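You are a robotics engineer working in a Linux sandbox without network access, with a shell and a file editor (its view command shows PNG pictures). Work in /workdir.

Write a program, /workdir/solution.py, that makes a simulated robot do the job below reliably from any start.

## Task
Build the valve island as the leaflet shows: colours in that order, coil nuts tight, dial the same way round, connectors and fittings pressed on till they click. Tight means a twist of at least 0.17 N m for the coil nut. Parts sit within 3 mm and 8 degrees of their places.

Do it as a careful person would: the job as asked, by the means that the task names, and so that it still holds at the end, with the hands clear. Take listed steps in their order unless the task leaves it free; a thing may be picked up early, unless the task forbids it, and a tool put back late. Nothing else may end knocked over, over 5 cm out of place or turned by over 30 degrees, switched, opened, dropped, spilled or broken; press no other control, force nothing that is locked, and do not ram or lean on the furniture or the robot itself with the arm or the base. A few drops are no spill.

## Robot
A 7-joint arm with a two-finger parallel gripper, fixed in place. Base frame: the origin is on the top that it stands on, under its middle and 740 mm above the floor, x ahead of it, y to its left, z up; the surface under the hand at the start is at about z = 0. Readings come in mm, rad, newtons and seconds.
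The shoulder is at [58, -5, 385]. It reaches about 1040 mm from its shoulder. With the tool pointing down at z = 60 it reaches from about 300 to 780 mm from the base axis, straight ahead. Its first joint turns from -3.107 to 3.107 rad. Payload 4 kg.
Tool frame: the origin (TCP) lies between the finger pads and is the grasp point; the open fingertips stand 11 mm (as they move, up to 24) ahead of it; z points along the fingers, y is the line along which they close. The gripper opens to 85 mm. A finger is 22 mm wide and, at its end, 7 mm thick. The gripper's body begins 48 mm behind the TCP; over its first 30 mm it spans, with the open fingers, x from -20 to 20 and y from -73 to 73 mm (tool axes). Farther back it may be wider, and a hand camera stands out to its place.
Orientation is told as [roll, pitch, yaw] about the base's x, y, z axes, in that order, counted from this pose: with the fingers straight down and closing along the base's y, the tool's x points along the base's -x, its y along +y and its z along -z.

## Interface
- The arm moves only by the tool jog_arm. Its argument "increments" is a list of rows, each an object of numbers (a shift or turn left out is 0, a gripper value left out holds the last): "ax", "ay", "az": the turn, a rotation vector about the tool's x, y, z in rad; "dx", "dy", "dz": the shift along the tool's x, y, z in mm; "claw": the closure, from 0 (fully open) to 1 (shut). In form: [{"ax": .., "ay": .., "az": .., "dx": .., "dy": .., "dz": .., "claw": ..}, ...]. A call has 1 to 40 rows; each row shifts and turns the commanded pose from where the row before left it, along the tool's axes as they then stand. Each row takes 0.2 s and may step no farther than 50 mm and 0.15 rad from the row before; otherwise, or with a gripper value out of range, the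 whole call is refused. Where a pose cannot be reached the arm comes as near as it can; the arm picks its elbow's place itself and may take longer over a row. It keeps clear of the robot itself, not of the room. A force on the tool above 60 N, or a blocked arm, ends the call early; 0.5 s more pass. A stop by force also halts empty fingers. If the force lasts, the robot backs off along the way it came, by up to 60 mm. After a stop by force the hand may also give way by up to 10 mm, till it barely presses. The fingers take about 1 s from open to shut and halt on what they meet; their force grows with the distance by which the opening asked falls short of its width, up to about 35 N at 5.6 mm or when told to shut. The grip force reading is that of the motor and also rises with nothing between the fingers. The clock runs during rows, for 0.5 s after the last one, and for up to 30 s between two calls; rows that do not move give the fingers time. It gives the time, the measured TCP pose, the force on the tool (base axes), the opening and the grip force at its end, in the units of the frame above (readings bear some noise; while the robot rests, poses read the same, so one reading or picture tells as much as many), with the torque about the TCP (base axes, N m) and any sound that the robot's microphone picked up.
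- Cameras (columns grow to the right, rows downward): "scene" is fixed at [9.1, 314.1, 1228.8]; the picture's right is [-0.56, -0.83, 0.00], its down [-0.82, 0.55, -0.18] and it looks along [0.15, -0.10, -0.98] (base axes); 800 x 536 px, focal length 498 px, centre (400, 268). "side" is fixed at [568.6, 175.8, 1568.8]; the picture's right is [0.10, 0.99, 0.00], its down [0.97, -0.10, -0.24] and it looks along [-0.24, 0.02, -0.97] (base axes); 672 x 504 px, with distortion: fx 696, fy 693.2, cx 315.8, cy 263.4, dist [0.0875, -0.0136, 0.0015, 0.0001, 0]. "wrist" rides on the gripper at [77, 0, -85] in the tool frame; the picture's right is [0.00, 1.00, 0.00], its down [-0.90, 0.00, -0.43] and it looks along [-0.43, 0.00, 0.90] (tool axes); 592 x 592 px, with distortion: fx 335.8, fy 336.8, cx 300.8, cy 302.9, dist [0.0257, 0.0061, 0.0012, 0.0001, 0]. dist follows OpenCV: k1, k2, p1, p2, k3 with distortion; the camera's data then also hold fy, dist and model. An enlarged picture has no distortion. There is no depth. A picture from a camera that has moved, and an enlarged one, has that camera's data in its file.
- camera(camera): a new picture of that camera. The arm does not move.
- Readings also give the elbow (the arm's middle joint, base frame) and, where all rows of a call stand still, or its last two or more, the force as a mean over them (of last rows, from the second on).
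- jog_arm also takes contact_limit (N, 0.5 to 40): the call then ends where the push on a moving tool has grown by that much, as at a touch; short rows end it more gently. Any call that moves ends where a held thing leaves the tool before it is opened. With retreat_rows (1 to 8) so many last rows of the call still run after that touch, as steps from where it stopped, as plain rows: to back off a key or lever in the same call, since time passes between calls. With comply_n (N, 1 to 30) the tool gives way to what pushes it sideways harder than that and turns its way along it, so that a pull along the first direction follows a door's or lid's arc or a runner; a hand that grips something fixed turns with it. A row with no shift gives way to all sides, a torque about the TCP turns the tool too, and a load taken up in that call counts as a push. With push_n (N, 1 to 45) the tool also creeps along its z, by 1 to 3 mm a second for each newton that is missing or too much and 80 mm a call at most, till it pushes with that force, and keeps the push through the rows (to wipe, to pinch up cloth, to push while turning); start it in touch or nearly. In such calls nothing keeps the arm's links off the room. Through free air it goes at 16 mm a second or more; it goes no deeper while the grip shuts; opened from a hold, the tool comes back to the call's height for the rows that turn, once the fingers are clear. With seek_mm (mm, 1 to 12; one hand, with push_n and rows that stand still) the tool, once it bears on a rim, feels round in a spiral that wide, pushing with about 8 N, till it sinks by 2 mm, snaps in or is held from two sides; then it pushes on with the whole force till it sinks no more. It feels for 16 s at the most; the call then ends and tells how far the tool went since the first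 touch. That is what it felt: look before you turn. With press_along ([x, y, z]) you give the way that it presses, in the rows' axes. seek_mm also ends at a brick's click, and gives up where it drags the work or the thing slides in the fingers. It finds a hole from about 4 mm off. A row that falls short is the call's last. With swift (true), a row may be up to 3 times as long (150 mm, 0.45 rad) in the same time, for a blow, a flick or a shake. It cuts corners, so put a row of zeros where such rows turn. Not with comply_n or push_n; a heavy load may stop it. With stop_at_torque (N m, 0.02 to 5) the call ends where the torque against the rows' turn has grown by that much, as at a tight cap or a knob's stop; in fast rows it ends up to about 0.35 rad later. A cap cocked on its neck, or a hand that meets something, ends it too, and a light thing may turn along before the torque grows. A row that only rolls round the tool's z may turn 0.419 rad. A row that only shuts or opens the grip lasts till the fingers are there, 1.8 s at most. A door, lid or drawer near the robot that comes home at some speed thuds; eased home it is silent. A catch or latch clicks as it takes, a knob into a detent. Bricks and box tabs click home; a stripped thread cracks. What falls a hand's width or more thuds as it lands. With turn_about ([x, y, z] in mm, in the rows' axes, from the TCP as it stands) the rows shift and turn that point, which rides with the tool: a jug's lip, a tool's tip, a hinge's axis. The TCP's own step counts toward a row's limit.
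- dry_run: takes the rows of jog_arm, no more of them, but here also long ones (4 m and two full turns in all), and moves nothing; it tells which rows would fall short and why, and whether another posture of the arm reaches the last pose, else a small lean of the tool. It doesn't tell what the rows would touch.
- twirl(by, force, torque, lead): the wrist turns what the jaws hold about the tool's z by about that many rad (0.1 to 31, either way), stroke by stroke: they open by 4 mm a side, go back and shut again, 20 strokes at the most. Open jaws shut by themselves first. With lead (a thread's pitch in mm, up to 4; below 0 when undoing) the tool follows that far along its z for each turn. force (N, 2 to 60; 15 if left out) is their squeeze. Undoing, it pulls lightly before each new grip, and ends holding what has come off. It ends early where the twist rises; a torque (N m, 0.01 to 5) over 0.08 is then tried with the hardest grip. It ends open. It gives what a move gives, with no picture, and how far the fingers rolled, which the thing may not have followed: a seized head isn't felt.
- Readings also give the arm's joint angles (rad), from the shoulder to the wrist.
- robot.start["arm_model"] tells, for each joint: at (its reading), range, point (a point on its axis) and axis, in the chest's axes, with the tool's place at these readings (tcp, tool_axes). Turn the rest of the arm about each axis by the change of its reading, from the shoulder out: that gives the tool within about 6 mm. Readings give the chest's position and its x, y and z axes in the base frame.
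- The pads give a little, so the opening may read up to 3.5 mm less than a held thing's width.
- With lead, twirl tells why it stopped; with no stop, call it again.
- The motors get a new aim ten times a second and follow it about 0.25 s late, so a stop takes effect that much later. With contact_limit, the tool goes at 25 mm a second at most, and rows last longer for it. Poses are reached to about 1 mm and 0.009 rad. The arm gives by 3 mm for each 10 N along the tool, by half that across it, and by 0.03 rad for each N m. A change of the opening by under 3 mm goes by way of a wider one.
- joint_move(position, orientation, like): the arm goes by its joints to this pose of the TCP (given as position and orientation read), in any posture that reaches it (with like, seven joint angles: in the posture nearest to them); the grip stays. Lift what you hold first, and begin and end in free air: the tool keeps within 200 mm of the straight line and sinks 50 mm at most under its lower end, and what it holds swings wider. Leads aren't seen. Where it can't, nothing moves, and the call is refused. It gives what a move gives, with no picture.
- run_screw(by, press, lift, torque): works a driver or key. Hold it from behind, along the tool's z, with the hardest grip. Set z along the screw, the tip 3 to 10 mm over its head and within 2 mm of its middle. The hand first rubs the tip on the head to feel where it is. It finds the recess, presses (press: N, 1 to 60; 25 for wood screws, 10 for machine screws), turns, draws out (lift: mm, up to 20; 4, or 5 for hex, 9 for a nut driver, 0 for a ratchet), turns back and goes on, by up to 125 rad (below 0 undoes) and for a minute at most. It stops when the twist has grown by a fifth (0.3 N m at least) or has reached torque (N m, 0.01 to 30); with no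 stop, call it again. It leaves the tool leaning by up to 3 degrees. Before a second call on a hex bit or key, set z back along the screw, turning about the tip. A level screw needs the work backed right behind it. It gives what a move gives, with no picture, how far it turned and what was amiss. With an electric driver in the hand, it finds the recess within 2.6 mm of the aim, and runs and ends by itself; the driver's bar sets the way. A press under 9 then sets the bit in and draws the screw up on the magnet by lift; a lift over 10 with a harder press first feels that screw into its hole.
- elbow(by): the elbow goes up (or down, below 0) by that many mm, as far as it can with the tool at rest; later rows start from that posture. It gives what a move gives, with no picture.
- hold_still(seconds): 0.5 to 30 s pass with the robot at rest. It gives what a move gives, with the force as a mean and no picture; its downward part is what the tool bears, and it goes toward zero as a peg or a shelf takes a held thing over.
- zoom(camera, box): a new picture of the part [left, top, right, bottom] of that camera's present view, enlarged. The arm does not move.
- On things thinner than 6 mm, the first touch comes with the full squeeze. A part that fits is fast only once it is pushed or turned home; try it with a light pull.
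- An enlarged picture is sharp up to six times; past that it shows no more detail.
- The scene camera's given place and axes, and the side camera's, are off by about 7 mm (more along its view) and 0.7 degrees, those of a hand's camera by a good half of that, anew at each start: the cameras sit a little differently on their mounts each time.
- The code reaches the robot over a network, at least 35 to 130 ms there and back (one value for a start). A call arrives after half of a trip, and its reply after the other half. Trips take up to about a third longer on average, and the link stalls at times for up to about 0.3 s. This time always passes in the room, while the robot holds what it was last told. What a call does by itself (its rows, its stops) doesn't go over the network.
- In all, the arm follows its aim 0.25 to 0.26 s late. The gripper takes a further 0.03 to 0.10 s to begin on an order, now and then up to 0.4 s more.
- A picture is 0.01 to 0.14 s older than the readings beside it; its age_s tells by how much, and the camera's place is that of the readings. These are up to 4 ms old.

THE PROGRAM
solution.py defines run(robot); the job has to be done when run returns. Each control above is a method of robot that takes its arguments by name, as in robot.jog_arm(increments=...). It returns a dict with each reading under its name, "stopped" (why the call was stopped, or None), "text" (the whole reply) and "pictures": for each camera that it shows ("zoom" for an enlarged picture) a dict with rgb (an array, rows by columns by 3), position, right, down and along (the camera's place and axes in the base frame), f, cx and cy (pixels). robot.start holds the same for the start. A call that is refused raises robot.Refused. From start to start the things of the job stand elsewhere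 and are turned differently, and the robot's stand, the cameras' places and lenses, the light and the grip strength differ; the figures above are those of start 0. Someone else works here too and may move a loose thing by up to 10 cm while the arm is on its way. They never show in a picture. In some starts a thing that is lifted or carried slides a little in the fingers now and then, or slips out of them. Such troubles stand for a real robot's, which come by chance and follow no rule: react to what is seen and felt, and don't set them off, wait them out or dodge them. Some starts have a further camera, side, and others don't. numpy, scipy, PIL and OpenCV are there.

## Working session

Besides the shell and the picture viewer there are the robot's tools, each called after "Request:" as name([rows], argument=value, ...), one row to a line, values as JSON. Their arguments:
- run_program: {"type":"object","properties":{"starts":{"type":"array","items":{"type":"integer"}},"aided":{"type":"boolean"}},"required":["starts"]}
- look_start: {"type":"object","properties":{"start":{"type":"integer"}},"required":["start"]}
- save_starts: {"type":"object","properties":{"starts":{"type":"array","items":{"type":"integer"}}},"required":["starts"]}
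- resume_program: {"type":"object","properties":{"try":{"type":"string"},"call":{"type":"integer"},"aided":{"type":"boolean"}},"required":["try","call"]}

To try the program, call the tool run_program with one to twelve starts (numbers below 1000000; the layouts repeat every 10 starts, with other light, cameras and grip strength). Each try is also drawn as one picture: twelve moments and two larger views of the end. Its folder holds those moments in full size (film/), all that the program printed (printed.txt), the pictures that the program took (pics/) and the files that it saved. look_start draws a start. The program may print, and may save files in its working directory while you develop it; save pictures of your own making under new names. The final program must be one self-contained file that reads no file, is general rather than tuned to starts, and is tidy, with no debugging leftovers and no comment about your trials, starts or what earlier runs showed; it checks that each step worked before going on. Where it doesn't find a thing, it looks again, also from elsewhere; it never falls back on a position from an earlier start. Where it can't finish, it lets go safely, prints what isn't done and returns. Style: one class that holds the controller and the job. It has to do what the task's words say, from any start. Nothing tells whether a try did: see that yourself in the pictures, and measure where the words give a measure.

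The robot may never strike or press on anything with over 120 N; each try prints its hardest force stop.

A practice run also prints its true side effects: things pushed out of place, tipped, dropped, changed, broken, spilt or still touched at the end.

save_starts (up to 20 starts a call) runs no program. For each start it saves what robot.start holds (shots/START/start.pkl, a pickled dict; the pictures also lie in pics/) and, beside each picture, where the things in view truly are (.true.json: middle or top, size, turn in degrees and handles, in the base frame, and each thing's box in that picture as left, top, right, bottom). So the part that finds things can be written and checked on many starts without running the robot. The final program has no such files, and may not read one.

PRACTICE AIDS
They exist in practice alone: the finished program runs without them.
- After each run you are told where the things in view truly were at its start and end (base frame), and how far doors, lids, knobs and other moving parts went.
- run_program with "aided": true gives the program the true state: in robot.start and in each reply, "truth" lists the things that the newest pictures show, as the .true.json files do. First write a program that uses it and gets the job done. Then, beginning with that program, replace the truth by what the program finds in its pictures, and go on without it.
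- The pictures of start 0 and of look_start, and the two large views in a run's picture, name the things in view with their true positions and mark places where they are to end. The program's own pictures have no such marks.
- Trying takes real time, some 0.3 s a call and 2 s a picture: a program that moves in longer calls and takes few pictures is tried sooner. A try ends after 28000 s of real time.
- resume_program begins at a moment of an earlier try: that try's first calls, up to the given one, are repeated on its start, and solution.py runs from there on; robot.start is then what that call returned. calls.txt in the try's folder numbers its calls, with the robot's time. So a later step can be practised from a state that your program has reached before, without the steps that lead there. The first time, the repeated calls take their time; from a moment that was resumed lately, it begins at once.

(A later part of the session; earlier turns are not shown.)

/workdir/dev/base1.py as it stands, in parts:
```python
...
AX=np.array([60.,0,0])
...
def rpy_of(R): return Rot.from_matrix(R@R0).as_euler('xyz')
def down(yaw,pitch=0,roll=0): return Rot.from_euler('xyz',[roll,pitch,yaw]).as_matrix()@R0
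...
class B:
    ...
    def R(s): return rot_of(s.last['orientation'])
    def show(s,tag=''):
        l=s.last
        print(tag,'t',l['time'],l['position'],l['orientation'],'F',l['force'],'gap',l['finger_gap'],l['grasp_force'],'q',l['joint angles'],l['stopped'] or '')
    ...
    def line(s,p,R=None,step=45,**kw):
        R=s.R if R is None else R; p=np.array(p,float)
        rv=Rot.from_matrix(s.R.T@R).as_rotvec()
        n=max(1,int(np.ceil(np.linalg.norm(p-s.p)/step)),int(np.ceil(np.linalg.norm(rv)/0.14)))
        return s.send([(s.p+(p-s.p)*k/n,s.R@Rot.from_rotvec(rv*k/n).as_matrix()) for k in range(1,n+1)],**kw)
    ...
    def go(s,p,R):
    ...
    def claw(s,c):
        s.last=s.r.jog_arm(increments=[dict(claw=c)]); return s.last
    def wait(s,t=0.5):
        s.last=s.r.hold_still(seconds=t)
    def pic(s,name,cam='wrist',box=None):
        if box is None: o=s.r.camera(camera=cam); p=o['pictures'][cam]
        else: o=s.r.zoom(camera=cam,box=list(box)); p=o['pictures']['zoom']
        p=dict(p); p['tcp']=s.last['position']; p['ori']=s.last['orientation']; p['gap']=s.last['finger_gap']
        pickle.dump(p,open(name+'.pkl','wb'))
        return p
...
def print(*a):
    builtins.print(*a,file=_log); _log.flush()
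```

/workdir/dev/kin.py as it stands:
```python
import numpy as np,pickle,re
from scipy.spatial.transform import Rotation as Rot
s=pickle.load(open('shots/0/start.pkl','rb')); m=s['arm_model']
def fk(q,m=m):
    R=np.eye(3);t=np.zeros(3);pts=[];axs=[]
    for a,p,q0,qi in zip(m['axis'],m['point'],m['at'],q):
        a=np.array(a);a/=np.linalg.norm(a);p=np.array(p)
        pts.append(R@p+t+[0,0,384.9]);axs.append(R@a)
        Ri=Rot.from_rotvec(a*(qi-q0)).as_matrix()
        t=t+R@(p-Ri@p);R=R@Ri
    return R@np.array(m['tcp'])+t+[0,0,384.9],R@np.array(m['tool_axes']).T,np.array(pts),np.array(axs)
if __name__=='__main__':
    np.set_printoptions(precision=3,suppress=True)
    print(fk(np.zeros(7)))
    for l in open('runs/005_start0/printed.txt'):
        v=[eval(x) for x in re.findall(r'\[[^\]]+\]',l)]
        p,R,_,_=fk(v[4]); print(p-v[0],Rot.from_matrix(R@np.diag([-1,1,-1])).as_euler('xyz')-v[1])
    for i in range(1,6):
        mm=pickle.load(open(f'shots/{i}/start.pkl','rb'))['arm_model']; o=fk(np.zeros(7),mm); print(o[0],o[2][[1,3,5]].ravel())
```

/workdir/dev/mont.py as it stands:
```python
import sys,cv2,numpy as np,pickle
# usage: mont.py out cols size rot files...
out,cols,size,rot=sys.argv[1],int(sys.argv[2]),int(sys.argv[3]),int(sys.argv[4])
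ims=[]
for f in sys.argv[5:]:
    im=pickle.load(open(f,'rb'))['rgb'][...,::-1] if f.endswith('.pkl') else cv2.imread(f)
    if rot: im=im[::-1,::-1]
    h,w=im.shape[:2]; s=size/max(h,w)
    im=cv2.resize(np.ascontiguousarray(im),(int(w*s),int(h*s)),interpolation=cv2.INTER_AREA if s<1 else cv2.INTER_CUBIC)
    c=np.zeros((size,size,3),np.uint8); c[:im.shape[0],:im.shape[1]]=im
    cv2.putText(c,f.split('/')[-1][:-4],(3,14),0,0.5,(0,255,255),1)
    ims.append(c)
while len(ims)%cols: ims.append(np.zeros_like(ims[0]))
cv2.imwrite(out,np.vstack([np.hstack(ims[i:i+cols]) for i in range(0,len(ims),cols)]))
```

View /workdir/m1.png

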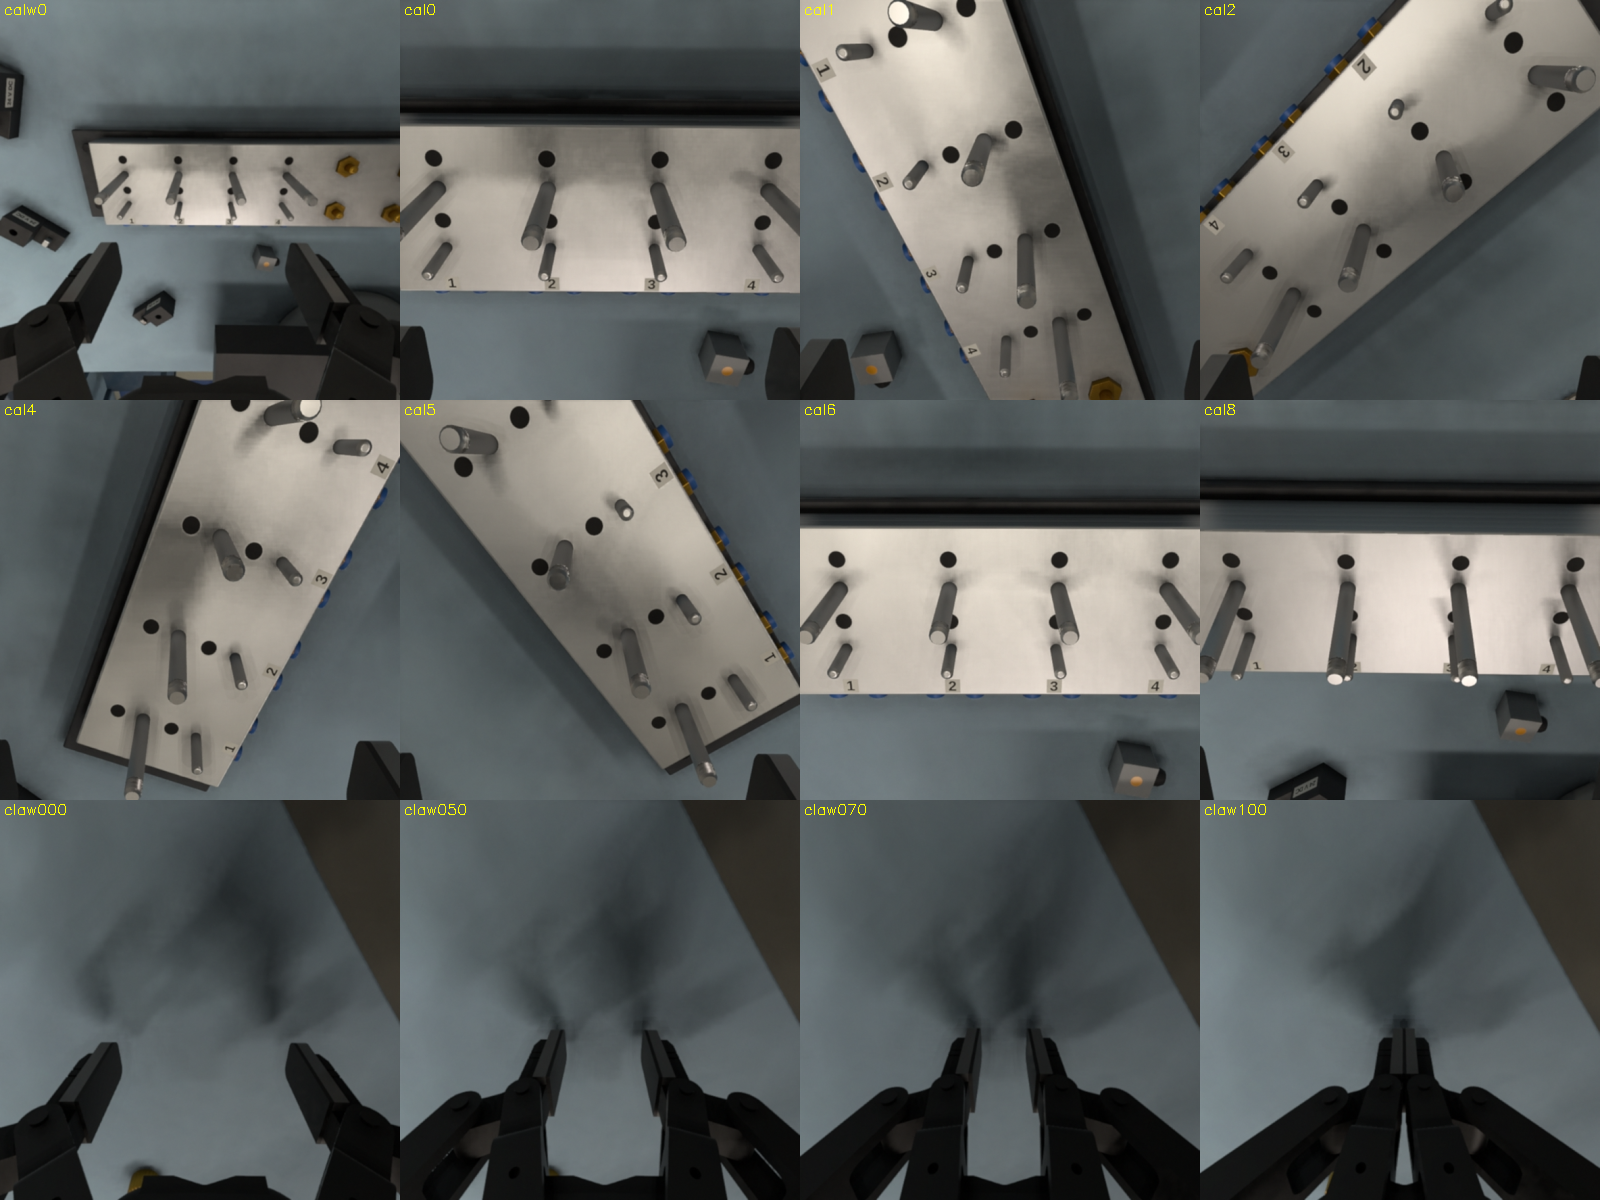

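```bash
cd /workdir; cat > dev/ba.py <<'EOF'
import pickle,numpy as np,cv2,sys
from scipy.optimize import least_squares
from scipy.spatial.transform import Rotation as Rot
np.set_printoptions(precision=3,suppress=True,linewidth=200)
R0=np.diag([-1.,1,-1])
def camR(p):
    M=np.array([p['right'],p['down'],p['along']]).T; u,_,v=np.linalg.svd(M); return u@v
def dots(p):
    g=cv2.GaussianBlur(p['rgb'].astype(np.float32).mean(2),(0,0),0.8)
    bg=cv2.medianBlur(g.astype(np.uint8),75).astype(np.float32)
    m=(g<0.5*bg).astype(np.uint8)
    out=[]
    for thr in (0.5,):
        cs,_=cv2.findContours(m,cv2.RETR_LIST,cv2.CHAIN_APPROX_NONE)
        for c in cs:
            if len(c)<30: continue
            (x,y),(a,b),ang=cv2.fitEllipse(c); A=cv2.contourArea(c)
            if abs(A/(np.pi*a*b/4)-1)<0.03 and min(a,b)/max(a,b)>0.7 and min(x,y,591-x,591-y)>20:
                M=cv2.moments(c); out.append((M['m10']/M['m00'],M['m01']/M['m00'],max(a,b)))
    return out
obs=[];ps=[]
for k in range(9):
    p=pickle.load(open(f'runs/007_start0/cal{k}.pkl','rb')); ps.append(p); R=camR(p)
    Rt=Rot.from_euler('xyz',p['ori']).as_matrix()@R0
    print(Rt.T@(p['position']-p['tcp']),Rt.T@R[:,2])
    for u,v,d in dots(p):
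        r=R@[(u-p['cx'])/p['f'],(v-p['cy'])/p['f'],1]; P=p['position']+r*(36-p['position'][2])/r[2]
        obs.append((k,u,v,P,d*(36-p['position'][2])/r[2]/p['f']))
cl=[];ids=[]
for o in obs:
    for i,c in enumerate(cl):
        if np.linalg.norm(c-o[3])<12: ids.append(i);break
    else: cl.append(o[3]);ids.append(len(cl)-1)
keep=[i for i in range(len(cl)) if ids.count(i)>=3]
O=[(o,keep.index(i)) for o,i in zip(obs,ids) if i in keep]
def res(x,off=0):
    dR=Rot.from_rotvec(x[3:6]).as_matrix(); P=x[6:].reshape(-1,3); r=[]
    for (k,u,v,_,_),i in O:
        p=ps[k];R=camR(p);c=p['position']+R@x[:3];R=R@dR
        q=R.T@(P[i]-c); r+=[(p['cx']+p['f']*q[0]/q[2]-u-off)*q[2]/p['f'],(p['cy']+p['f']*q[1]/q[2]-v-off)*q[2]/p['f']]
    return np.array(r)
for off in (0,0.5):
    s=least_squares(res,np.r_[np.zeros(6),np.array([cl[i] for i in keep]).ravel()],args=(off,),loss='soft_l1',f_scale=0.2)
    print(len(O),s.x[:6],np.std(s.fun)); print(s.x[6:].reshape(-1,3))
for k in range(9): print(k,s.fun.reshape(-1,2)[[o[0][0]==k for o in O]].mean(0),s.fun.reshape(-1,2)[[o[0][0]==k for o in O]].std(0))
print(np.median([o[0][4] for o in O]))
p=ps[0];R=camR(p);Rt=Rot.from_euler('xyz',p['ori']).as_matrix()@R0
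print(Rt.T@(p['position']+R@s.x[:3]-p['tcp']),Rt.T@R@Rot.from_rotvec(s.x[3:6]).as_matrix())
EOF
python3 dev/ba.py
```

```text
[ 77.9    -0.6   -84.798] [-0.429 -0.001  0.903]
[ 78.011   0.617 -84.544] [-0.429  0.001  0.903]
[ 76.347   1.313 -84.856] [-0.43   0.003  0.903]
[ 78.258  -0.913 -84.716] [-0.429 -0.001  0.904]
[ 76.761  -1.319 -84.598] [-0.432 -0.002  0.902]
[ 75.608  -0.598 -84.902] [-0.432 -0.001  0.902]
[ 77.93   -0.408 -84.658] [-0.429 -0.002  0.903]
[ 77.936  -0.637 -84.44 ] [-0.429 -0.001  0.903]
[ 78.117  -0.838 -85.186] [-0.429 -0.     0.903]
58 [ 0.14   1.06   3.572 -0.007 -0.001  0.   ] 0.07104006501553257
[[286.231 149.229  37.57 ]
 [286.889 311.162  37.853]
 [318.191 149.064  37.563]
 [318.423 203.072  37.735]
 [318.682 257.047  37.916]
 [318.878 311.023  37.895]
 [286.434 203.222  37.885]
 [286.64  257.172  37.928]]
58 [-0.017  0.904  3.671 -0.007 -0.001 -0.001] 0.07140796393212026
[[286.319 149.233  37.576]
 [286.824 311.111  37.861]
 [318.266 149.097  37.558]
 [318.451 203.087  37.73 ]
 [318.658 257.049  37.907]
 [318.805 311.009  37.891]
 [286.47  203.207  37.885]
 [286.625 257.143  37.931]]
0 [ 0.046 -0.095] [0.04  0.024]
1 [-0.002 -0.063] [0.038 0.024]
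2 [0.029 0.042] [0.032 0.035]
3 [-0.101  0.151] [0.024 0.023]
4 [ 0.056 -0.066] [0.014 0.038]
5 [-0.026 -0.003] [0.042 0.031]
6 [0.009 0.014] [0.022 0.014]
7 [-0.061  0.011] [0.047 0.048]
8 [0.099 0.039] [0.076 0.035]
7.924612483215213
[ 75.509  -0.62  -81.87 ] [[ 0.001 -0.9   -0.435]
 [ 1.     0.002 -0.002]
 [ 0.003 -0.435  0.9  ]]
```

```bash
cd /workdir; cat > dev/ba2.py <<'EOF'
exec(open('dev/ba.py').read().split('def res')[0].replace("print(Rt.T@(p['position']-p['tcp']),Rt.T@R[:,2])","pass"))
import glob
A=[];b=[];names=[];rv=[]
for f in sorted(glob.glob('runs/005_start0/*.pkl')+glob.glob('runs/007_start0/c*.pkl')):
    p=pickle.load(open(f,'rb'));Rt=Rot.from_euler('xyz',p['ori']).as_matrix()@R0
    A.append(np.c_[Rt,np.eye(3)]);b.append(p['position']-p['tcp']);names.append(f); rv.append(Rot.from_matrix(Rt.T@camR(p)))
A=np.vstack(A);b=np.concatenate(b);x=np.linalg.lstsq(A,b,rcond=None)[0];print(x,(A@x-b).reshape(-1,3).std(0))
rv=Rot.concatenate(rv); print((rv.mean().inv()*rv).as_rotvec().std(0)*1000, rv.mean().as_matrix())
def res(x):
    X=Rot.from_rotvec(x[3:6]).as_matrix(); P=x[6:].reshape(-1,3); r=[]
    for (k,u,v,_,_),i in O:
        p=ps[k];Rt=Rot.from_euler('xyz',p['ori']).as_matrix()@R0;c=p['tcp']+Rt@x[:3];R=Rt@X
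        q=R.T@(P[i]-c); r+=[(p['cx']+p['f']*q[0]/q[2]-u)*q[2]/p['f'],(p['cy']+p['f']*q[1]/q[2]-v)*q[2]/p['f']]
    return np.array(r)
s=least_squares(res,np.r_[77,0,-85,rv.mean().as_rotvec(),np.array([cl[i] for i in keep]).ravel()],loss='soft_l1',f_scale=0.2)
print(s.x[:3],np.std(s.fun),Rot.from_rotvec(s.x[3:6]).as_matrix()); print(s.x[6:].reshape(-1,3))
for k in range(9): print(k,s.fun.reshape(-1,2)[[o[0][0]==k for o in O]].mean(0))
EOF
python3 dev/ba2.py
```

```text
[ 76.887  -0.029 -84.725   1.196   0.638   0.007] [0.148 0.155 0.094]
[1.344 1.687 0.948] [[ 0.001 -0.903 -0.43 ]
 [ 1.     0.001  0.   ]
 [ 0.    -0.43   0.903]]
[ 74.332  -0.055 -83.506] 0.12766853998866148 [[ 0.004 -0.9   -0.435]
 [ 1.     0.004  0.   ]
 [ 0.002 -0.435  0.9  ]]
[[284.92  147.802  38.436]
 [284.873 310.305  38.297]
 [316.992 147.782  38.297]
 [316.995 201.945  38.339]
 [317.032 256.152  38.386]
 [316.974 310.346  38.224]
 [284.88  201.985  38.675]
 [284.86  256.104  38.546]]
0 [0.197 0.136]
1 [-0.168 -0.084]
2 [ 0.218 -0.018]
3 [-0.162 -0.108]
4 [-0.011  0.022]
5 [-0.17  -0.042]
6 [-0.109  0.015]
7 [0.141 0.034]
8 [0.098 0.082]
```

```bash
cd /workdir; cat > dev/ba3.py <<'EOF'
exec(open('dev/ba.py').read().split('def res')[0].replace("print(Rt.T@(p['position']-p['tcp']),Rt.T@R[:,2])","pass"))
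import glob
X0=Rot.from_matrix(np.array([[0,-0.9021,-0.4316],[1,0,0],[0,-0.4316,0.9021]]))
PS=[pickle.load(open(f,'rb')) for f in sorted(glob.glob('runs/005_start0/*.pkl')+glob.glob('runs/007_start0/c*.pkl'))]
def r1(x):
    r=[]
    for p in PS:
        Rt=Rot.from_matrix(Rot.from_euler('xyz',p['ori']).as_matrix()@R0)
        r+=[*(p['tcp']+Rt.apply(x[:3])+x[3:6]-p['position']),*((Rot.from_rotvec(x[6:9])*Rt*X0*Rot.from_rotvec(x[9:12])*Rot.from_matrix(camR(p)).inv()).as_rotvec()*100)]
    return np.array(r)
s=least_squares(r1,np.r_[77,0,-85,np.zeros(9)]); g=s.x; print(g[:6],g[6:]*1000,s.fun.reshape(-1,6).std(0))
def res(x):
    X=Rot.from_rotvec(x[3:6]).as_matrix(); P=x[6:].reshape(-1,3); r=[]
    for (k,u,v,_,_),i in O:
        p=ps[k];Rt=(Rot.from_rotvec(-g[6:9])*Rot.from_matrix(camR(p))*(X0*Rot.from_rotvec(g[9:12])).inv()).as_matrix()
        c=p['position']-g[3:6]+Rt@(x[:3]-g[:3]);R=Rt@X
        q=R.T@(P[i]-c); r+=[(p['cx']+p['f']*q[0]/q[2]-u)*q[2]/p['f'],(p['cy']+p['f']*q[1]/q[2]-v)*q[2]/p['f']]
    return np.array(r)
s=least_squares(res,np.r_[77,0,-85,X0.as_rotvec(),np.array([cl[i] for i in keep]).ravel()],loss='soft_l1',f_scale=0.2)
print(s.x[:3],np.std(s.fun),(X0.inv()*Rot.from_rotvec(s.x[3:6])).as_rotvec()*1000); print(s.x[6:].reshape(-1,3))
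for k in range(9): print(k,s.fun.reshape(-1,2)[[o[0][0]==k for o in O]].mean(0))
EOF
python3 dev/ba3.py
```

```text
[ 76.887  -0.029 -84.725   1.196   0.638   0.007] [ 1.512 -1.648  0.801  1.449 -0.066 -0.112] [0.148 0.155 0.094 0.066 0.042 0.061]
[ 74.151   0.426 -82.311] 0.08096151293707543 [-3.742 -3.672  7.089]
[[283.949 148.387  37.795]
 [285.953 310.487  37.674]
 [315.926 147.977  37.831]
 [316.609 202.013  37.858]
 [317.318 256.04   37.859]
 [317.976 310.1    37.673]
 [284.606 202.415  37.997]
 [285.257 256.402  37.913]]
0 [ 0.044 -0.11 ]
1 [-0.003 -0.054]
2 [-0.01   0.069]
3 [-0.102  0.148]
4 [ 0.068 -0.032]
5 [-0.004  0.01 ]
6 [ 0.01  -0.004]
7 [-0.094 -0.007]
8 [ 0.187 -0.005]
```

```bash
cd /workdir
cat dev/base1.py > solution.py; cat >> solution.py <<'EOF'
def run(robot):
    b=B(robot); pi=np.pi
    b.go([400,300,330],down(pi+0.7)); b.show()
    c=robot.start['pictures']['scene']
    P=np.array([300,400,400.]); v=c['position']-P; v/=np.linalg.norm(v)
    def shot(name,half=130):
        Q=b.p-b.R[:,2]*(half-40)-c['position']; z=Q@c['along']
        u=c['cx']+c['f']*(Q@c['right'])/z; w=c['cy']+c['f']*(Q@c['down'])/z; h=half*c['f']/z
        print(u,w,h); u=np.clip(u,h,800-h); w=np.clip(w,h,536-h)
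        b.pic(name,'scene',[int(u-h),int(w-h),int(u+h),int(w+h)])
    z=np.array([0,0,-1.]); z-=v*(v@z); z/=np.linalg.norm(z)
    x=v; R=np.c_[x,np.cross(z,x),z]; print(rpy_of(R))
    b.go(P,R); b.wait(); b.show()
    for cl in (0,0.3,0.5,0.7,1.0):
        b.claw(cl); b.wait(); shot(f'g{int(cl*10):02d}',90)
    b.line(P,R@Rot.from_rotvec([0,0,pi/2]).as_matrix()); b.wait(); b.show(); shot('gs',170)
    b.pic('base','scene',[440,60,800,420])
EOF
```

```text
(no output)
```

Request:
run_program(starts=[2])

```text
start 2: the program ran to its end; ended at 24 s after 22 calls; force stops 0; side effects: none; picture: runs/008_start2/film.png
truly, at the start (base frame, mm): valve body middle [136.0, 571.0, 12.0], turned -140.0 degrees; solenoid coil middle [377.0, 400.0, 15.0], turned -92.0 degrees; valve body middle [375.0, 488.0, 12.0], turned 57.0 degrees; solenoid coil middle [179.0, 403.0, 15.0], turned 6.0 degrees; valve body middle [208.0, 649.0, 12.0], turned -83.0 degrees; solenoid coil middle [559.0, 639.0, 15.0], turned 104.0 degrees; valve body middle [529.0, 447.0, 12.0], turned -50.0 degrees; solenoid coil middle [386.0, 197.0, 15.0], turned 72.0 degrees; coil nut middle [250.0, -146.0, 7.0], turned -127.0 degrees; coil connector middle [363.0, -226.0, 13.0], turned 16.0 degrees; coil nut middle [456.0, -272.0, 7.0], turned -129.0 degrees; coil connector middle [546.0, -243.0, 13.0], turned -93.0 degrees; coil nut middle [250.0, -208.0, 7.0], turned -76.0 degrees; coil connector middle [378.0, 108.0, 13.0], turned -3.0 degrees; coil nut middle [115.0, -276.0, 7.0], turned -43.0 degrees; bronze silencer middle [408.0, 17.0, 17.0], turned 118.0 degrees
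truly, at the end (base frame, mm): valve body middle [136.0, 571.0, 12.0], turned -140.0 degrees; solenoid coil middle [377.0, 400.0, 15.0], turned -92.0 degrees; valve body middle [375.0, 488.0, 12.0], turned 57.0 degrees; solenoid coil middle [179.0, 403.0, 15.0], turned 6.0 degrees; valve body middle [208.0, 649.0, 12.0], turned -83.0 degrees; solenoid coil middle [559.0, 639.0, 15.0], turned 104.0 degrees; valve body middle [529.0, 447.0, 12.0], turned -50.0 degrees; solenoid coil middle [386.0, 197.0, 15.0], turned 72.0 degrees; coil nut middle [250.0, -146.0, 7.0], turned -127.0 degrees; coil connector middle [363.0, -226.0, 13.0], turned 16.0 degrees; coil nut middle [456.0, -272.0, 7.0], turned -129.0 degrees; coil connector middle [546.0, -243.0, 13.0], turned -93.0 degrees; coil nut middle [250.0, -208.0, 7.0], turned -76.0 degrees; coil connector middle [378.0, 108.0, 13.0], turned -3.0 degrees; coil nut middle [115.0, -276.0, 7.0], turned -43.0 degrees; bronze silencer middle [408.0, 17.0, 17.0], turned 118.0 degrees
```

```bash
cd /workdir; d=runs/008_start2; cat $d/log.txt | cut -c1-200; cat > dev/grip.py <<'EOF'
import pickle,numpy as np,cv2,sys
from scipy.spatial.transform import Rotation as Rot
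R0=np.diag([-1.,1,-1]); ims=[]
for n,ax,zr in [('g00',1,(-130,40)),('g05',1,(-130,40)),('g07',1,(-130,40)),('gs',0,(-300,40))]:
    p=pickle.load(open(f'{sys.argv[1]}/{n}.pkl','rb')); R=Rot.from_euler('xyz',p['ori']).as_matrix()@R0
    s=640/(zr[1]-zr[0]); a=(np.arange(640)-320)/s; z=zr[0]+np.arange(640)/s
    A,Z=np.meshgrid(a,z); P=p['tcp']+A[...,None]*R[:,ax]+Z[...,None]*R[:,2]-p['position']
    d=P@p['along']; u=p['cx']+p['f']*(P@p['right'])/d; v=p['cy']+p['f']*(P@p['down'])/d
    im=cv2.remap(p['rgb'][...,::-1].copy(),u.astype(np.float32),v.astype(np.float32),1)
    im=(255*(im/255.)**0.55).astype(np.uint8)
    st=20 if ax else 40
    for t in range(-300,300,st):
        cv2.line(im,(int(320+t*s),0),(int(320+t*s),640),(0,200,0),1); cv2.putText(im,str(t),(int(320+t*s),635),0,0.4,(0,0,255))
        tt=t+(0 if ax else 20)
        cv2.line(im,(0,int((tt-zr[0])*s)),(640,int((tt-zr[0])*s)),(0,200,0),1); cv2.putText(im,str(tt),(0,int((tt-zr[0])*s)),0,0.4,(0,0,255))
    ims.append(im)
cv2.imwrite('m1.png',np.vstack([np.hstack(ims[:2]),np.hstack(ims[2:])]))
EOF
python3 dev/grip.py $d
```

```text
 t 4.2 [399.8, 299.6, 330.4] [-0.004, 0.0, -2.442] F [0.7, -0.2, 0.5] gap 85.3 0.0 q [0.576, 0.421, -0.206, 1.587, 0.089, 1.143, -0.099] 
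[-0.     0.562 -0.575]
 t 8.7 [299.1, 400.2, 399.1] [0.002, 0.56, -0.574] F [0.0, -0.1, 0.6] gap 85.3 0.0 q [0.216, 0.597, -0.813, 1.405, -0.141, 1.333, 1.662] 
282.07942146632774 89.45526300926164 70.1836678915311
282.14208463022595 89.427201706049 70.17933269483528
282.1525714361726 89.49783362954321 70.17308825176053
282.19424712532464 89.49358055804584 70.17243121761145
282.2047282592066 89.56419963047102 70.16618800258615
 t 23.9 [300.3, 399.7, 400.0] [-0.56, -0.004, -2.145] F [-0.1, 0.6, 0.2] gap 0.0 30.7 q [0.424, 0.511, -0.424, 1.401, -0.351, 1.393, 0.271] 
271.4300116395424 22.258140915849395 135.79529833219848
```

View /workdir/m1.png

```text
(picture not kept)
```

```bash
cd /workdir
cat dev/base1.py > solution.py; cat >> solution.py <<'EOF'
def run(robot):
    b=B(robot); pi=np.pi
    def at(r,az,z,pitch):
        a=np.radians(az); b.go(AX+[r*np.cos(a),r*np.sin(a),z],down(a+pi,pitch)); b.wait(); b.show(str((r,az)))
    b.line(b.p+[0,0,380-b.p[2]])
    at(450,10,400,-0.85); b.pic('leafw')
    for i,u in enumerate((70,220)): b.pic(f'leaf{i}',box=[u,30,u+300,330])
    k=0
    for r,az,z,pitch in [(380,20,340,0),(540,45,340,-0.35),(380,60,340,0),(540,75,340,-0.35),(380,100,340,0),(380,-20,340,0),(540,-50,340,-0.35),(380,-60,340,0),(380,-100,340,0)]:
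        at(r,az,z,pitch); b.pic(f's{k}'); k+=1
EOF
```

```text
(no output)
```

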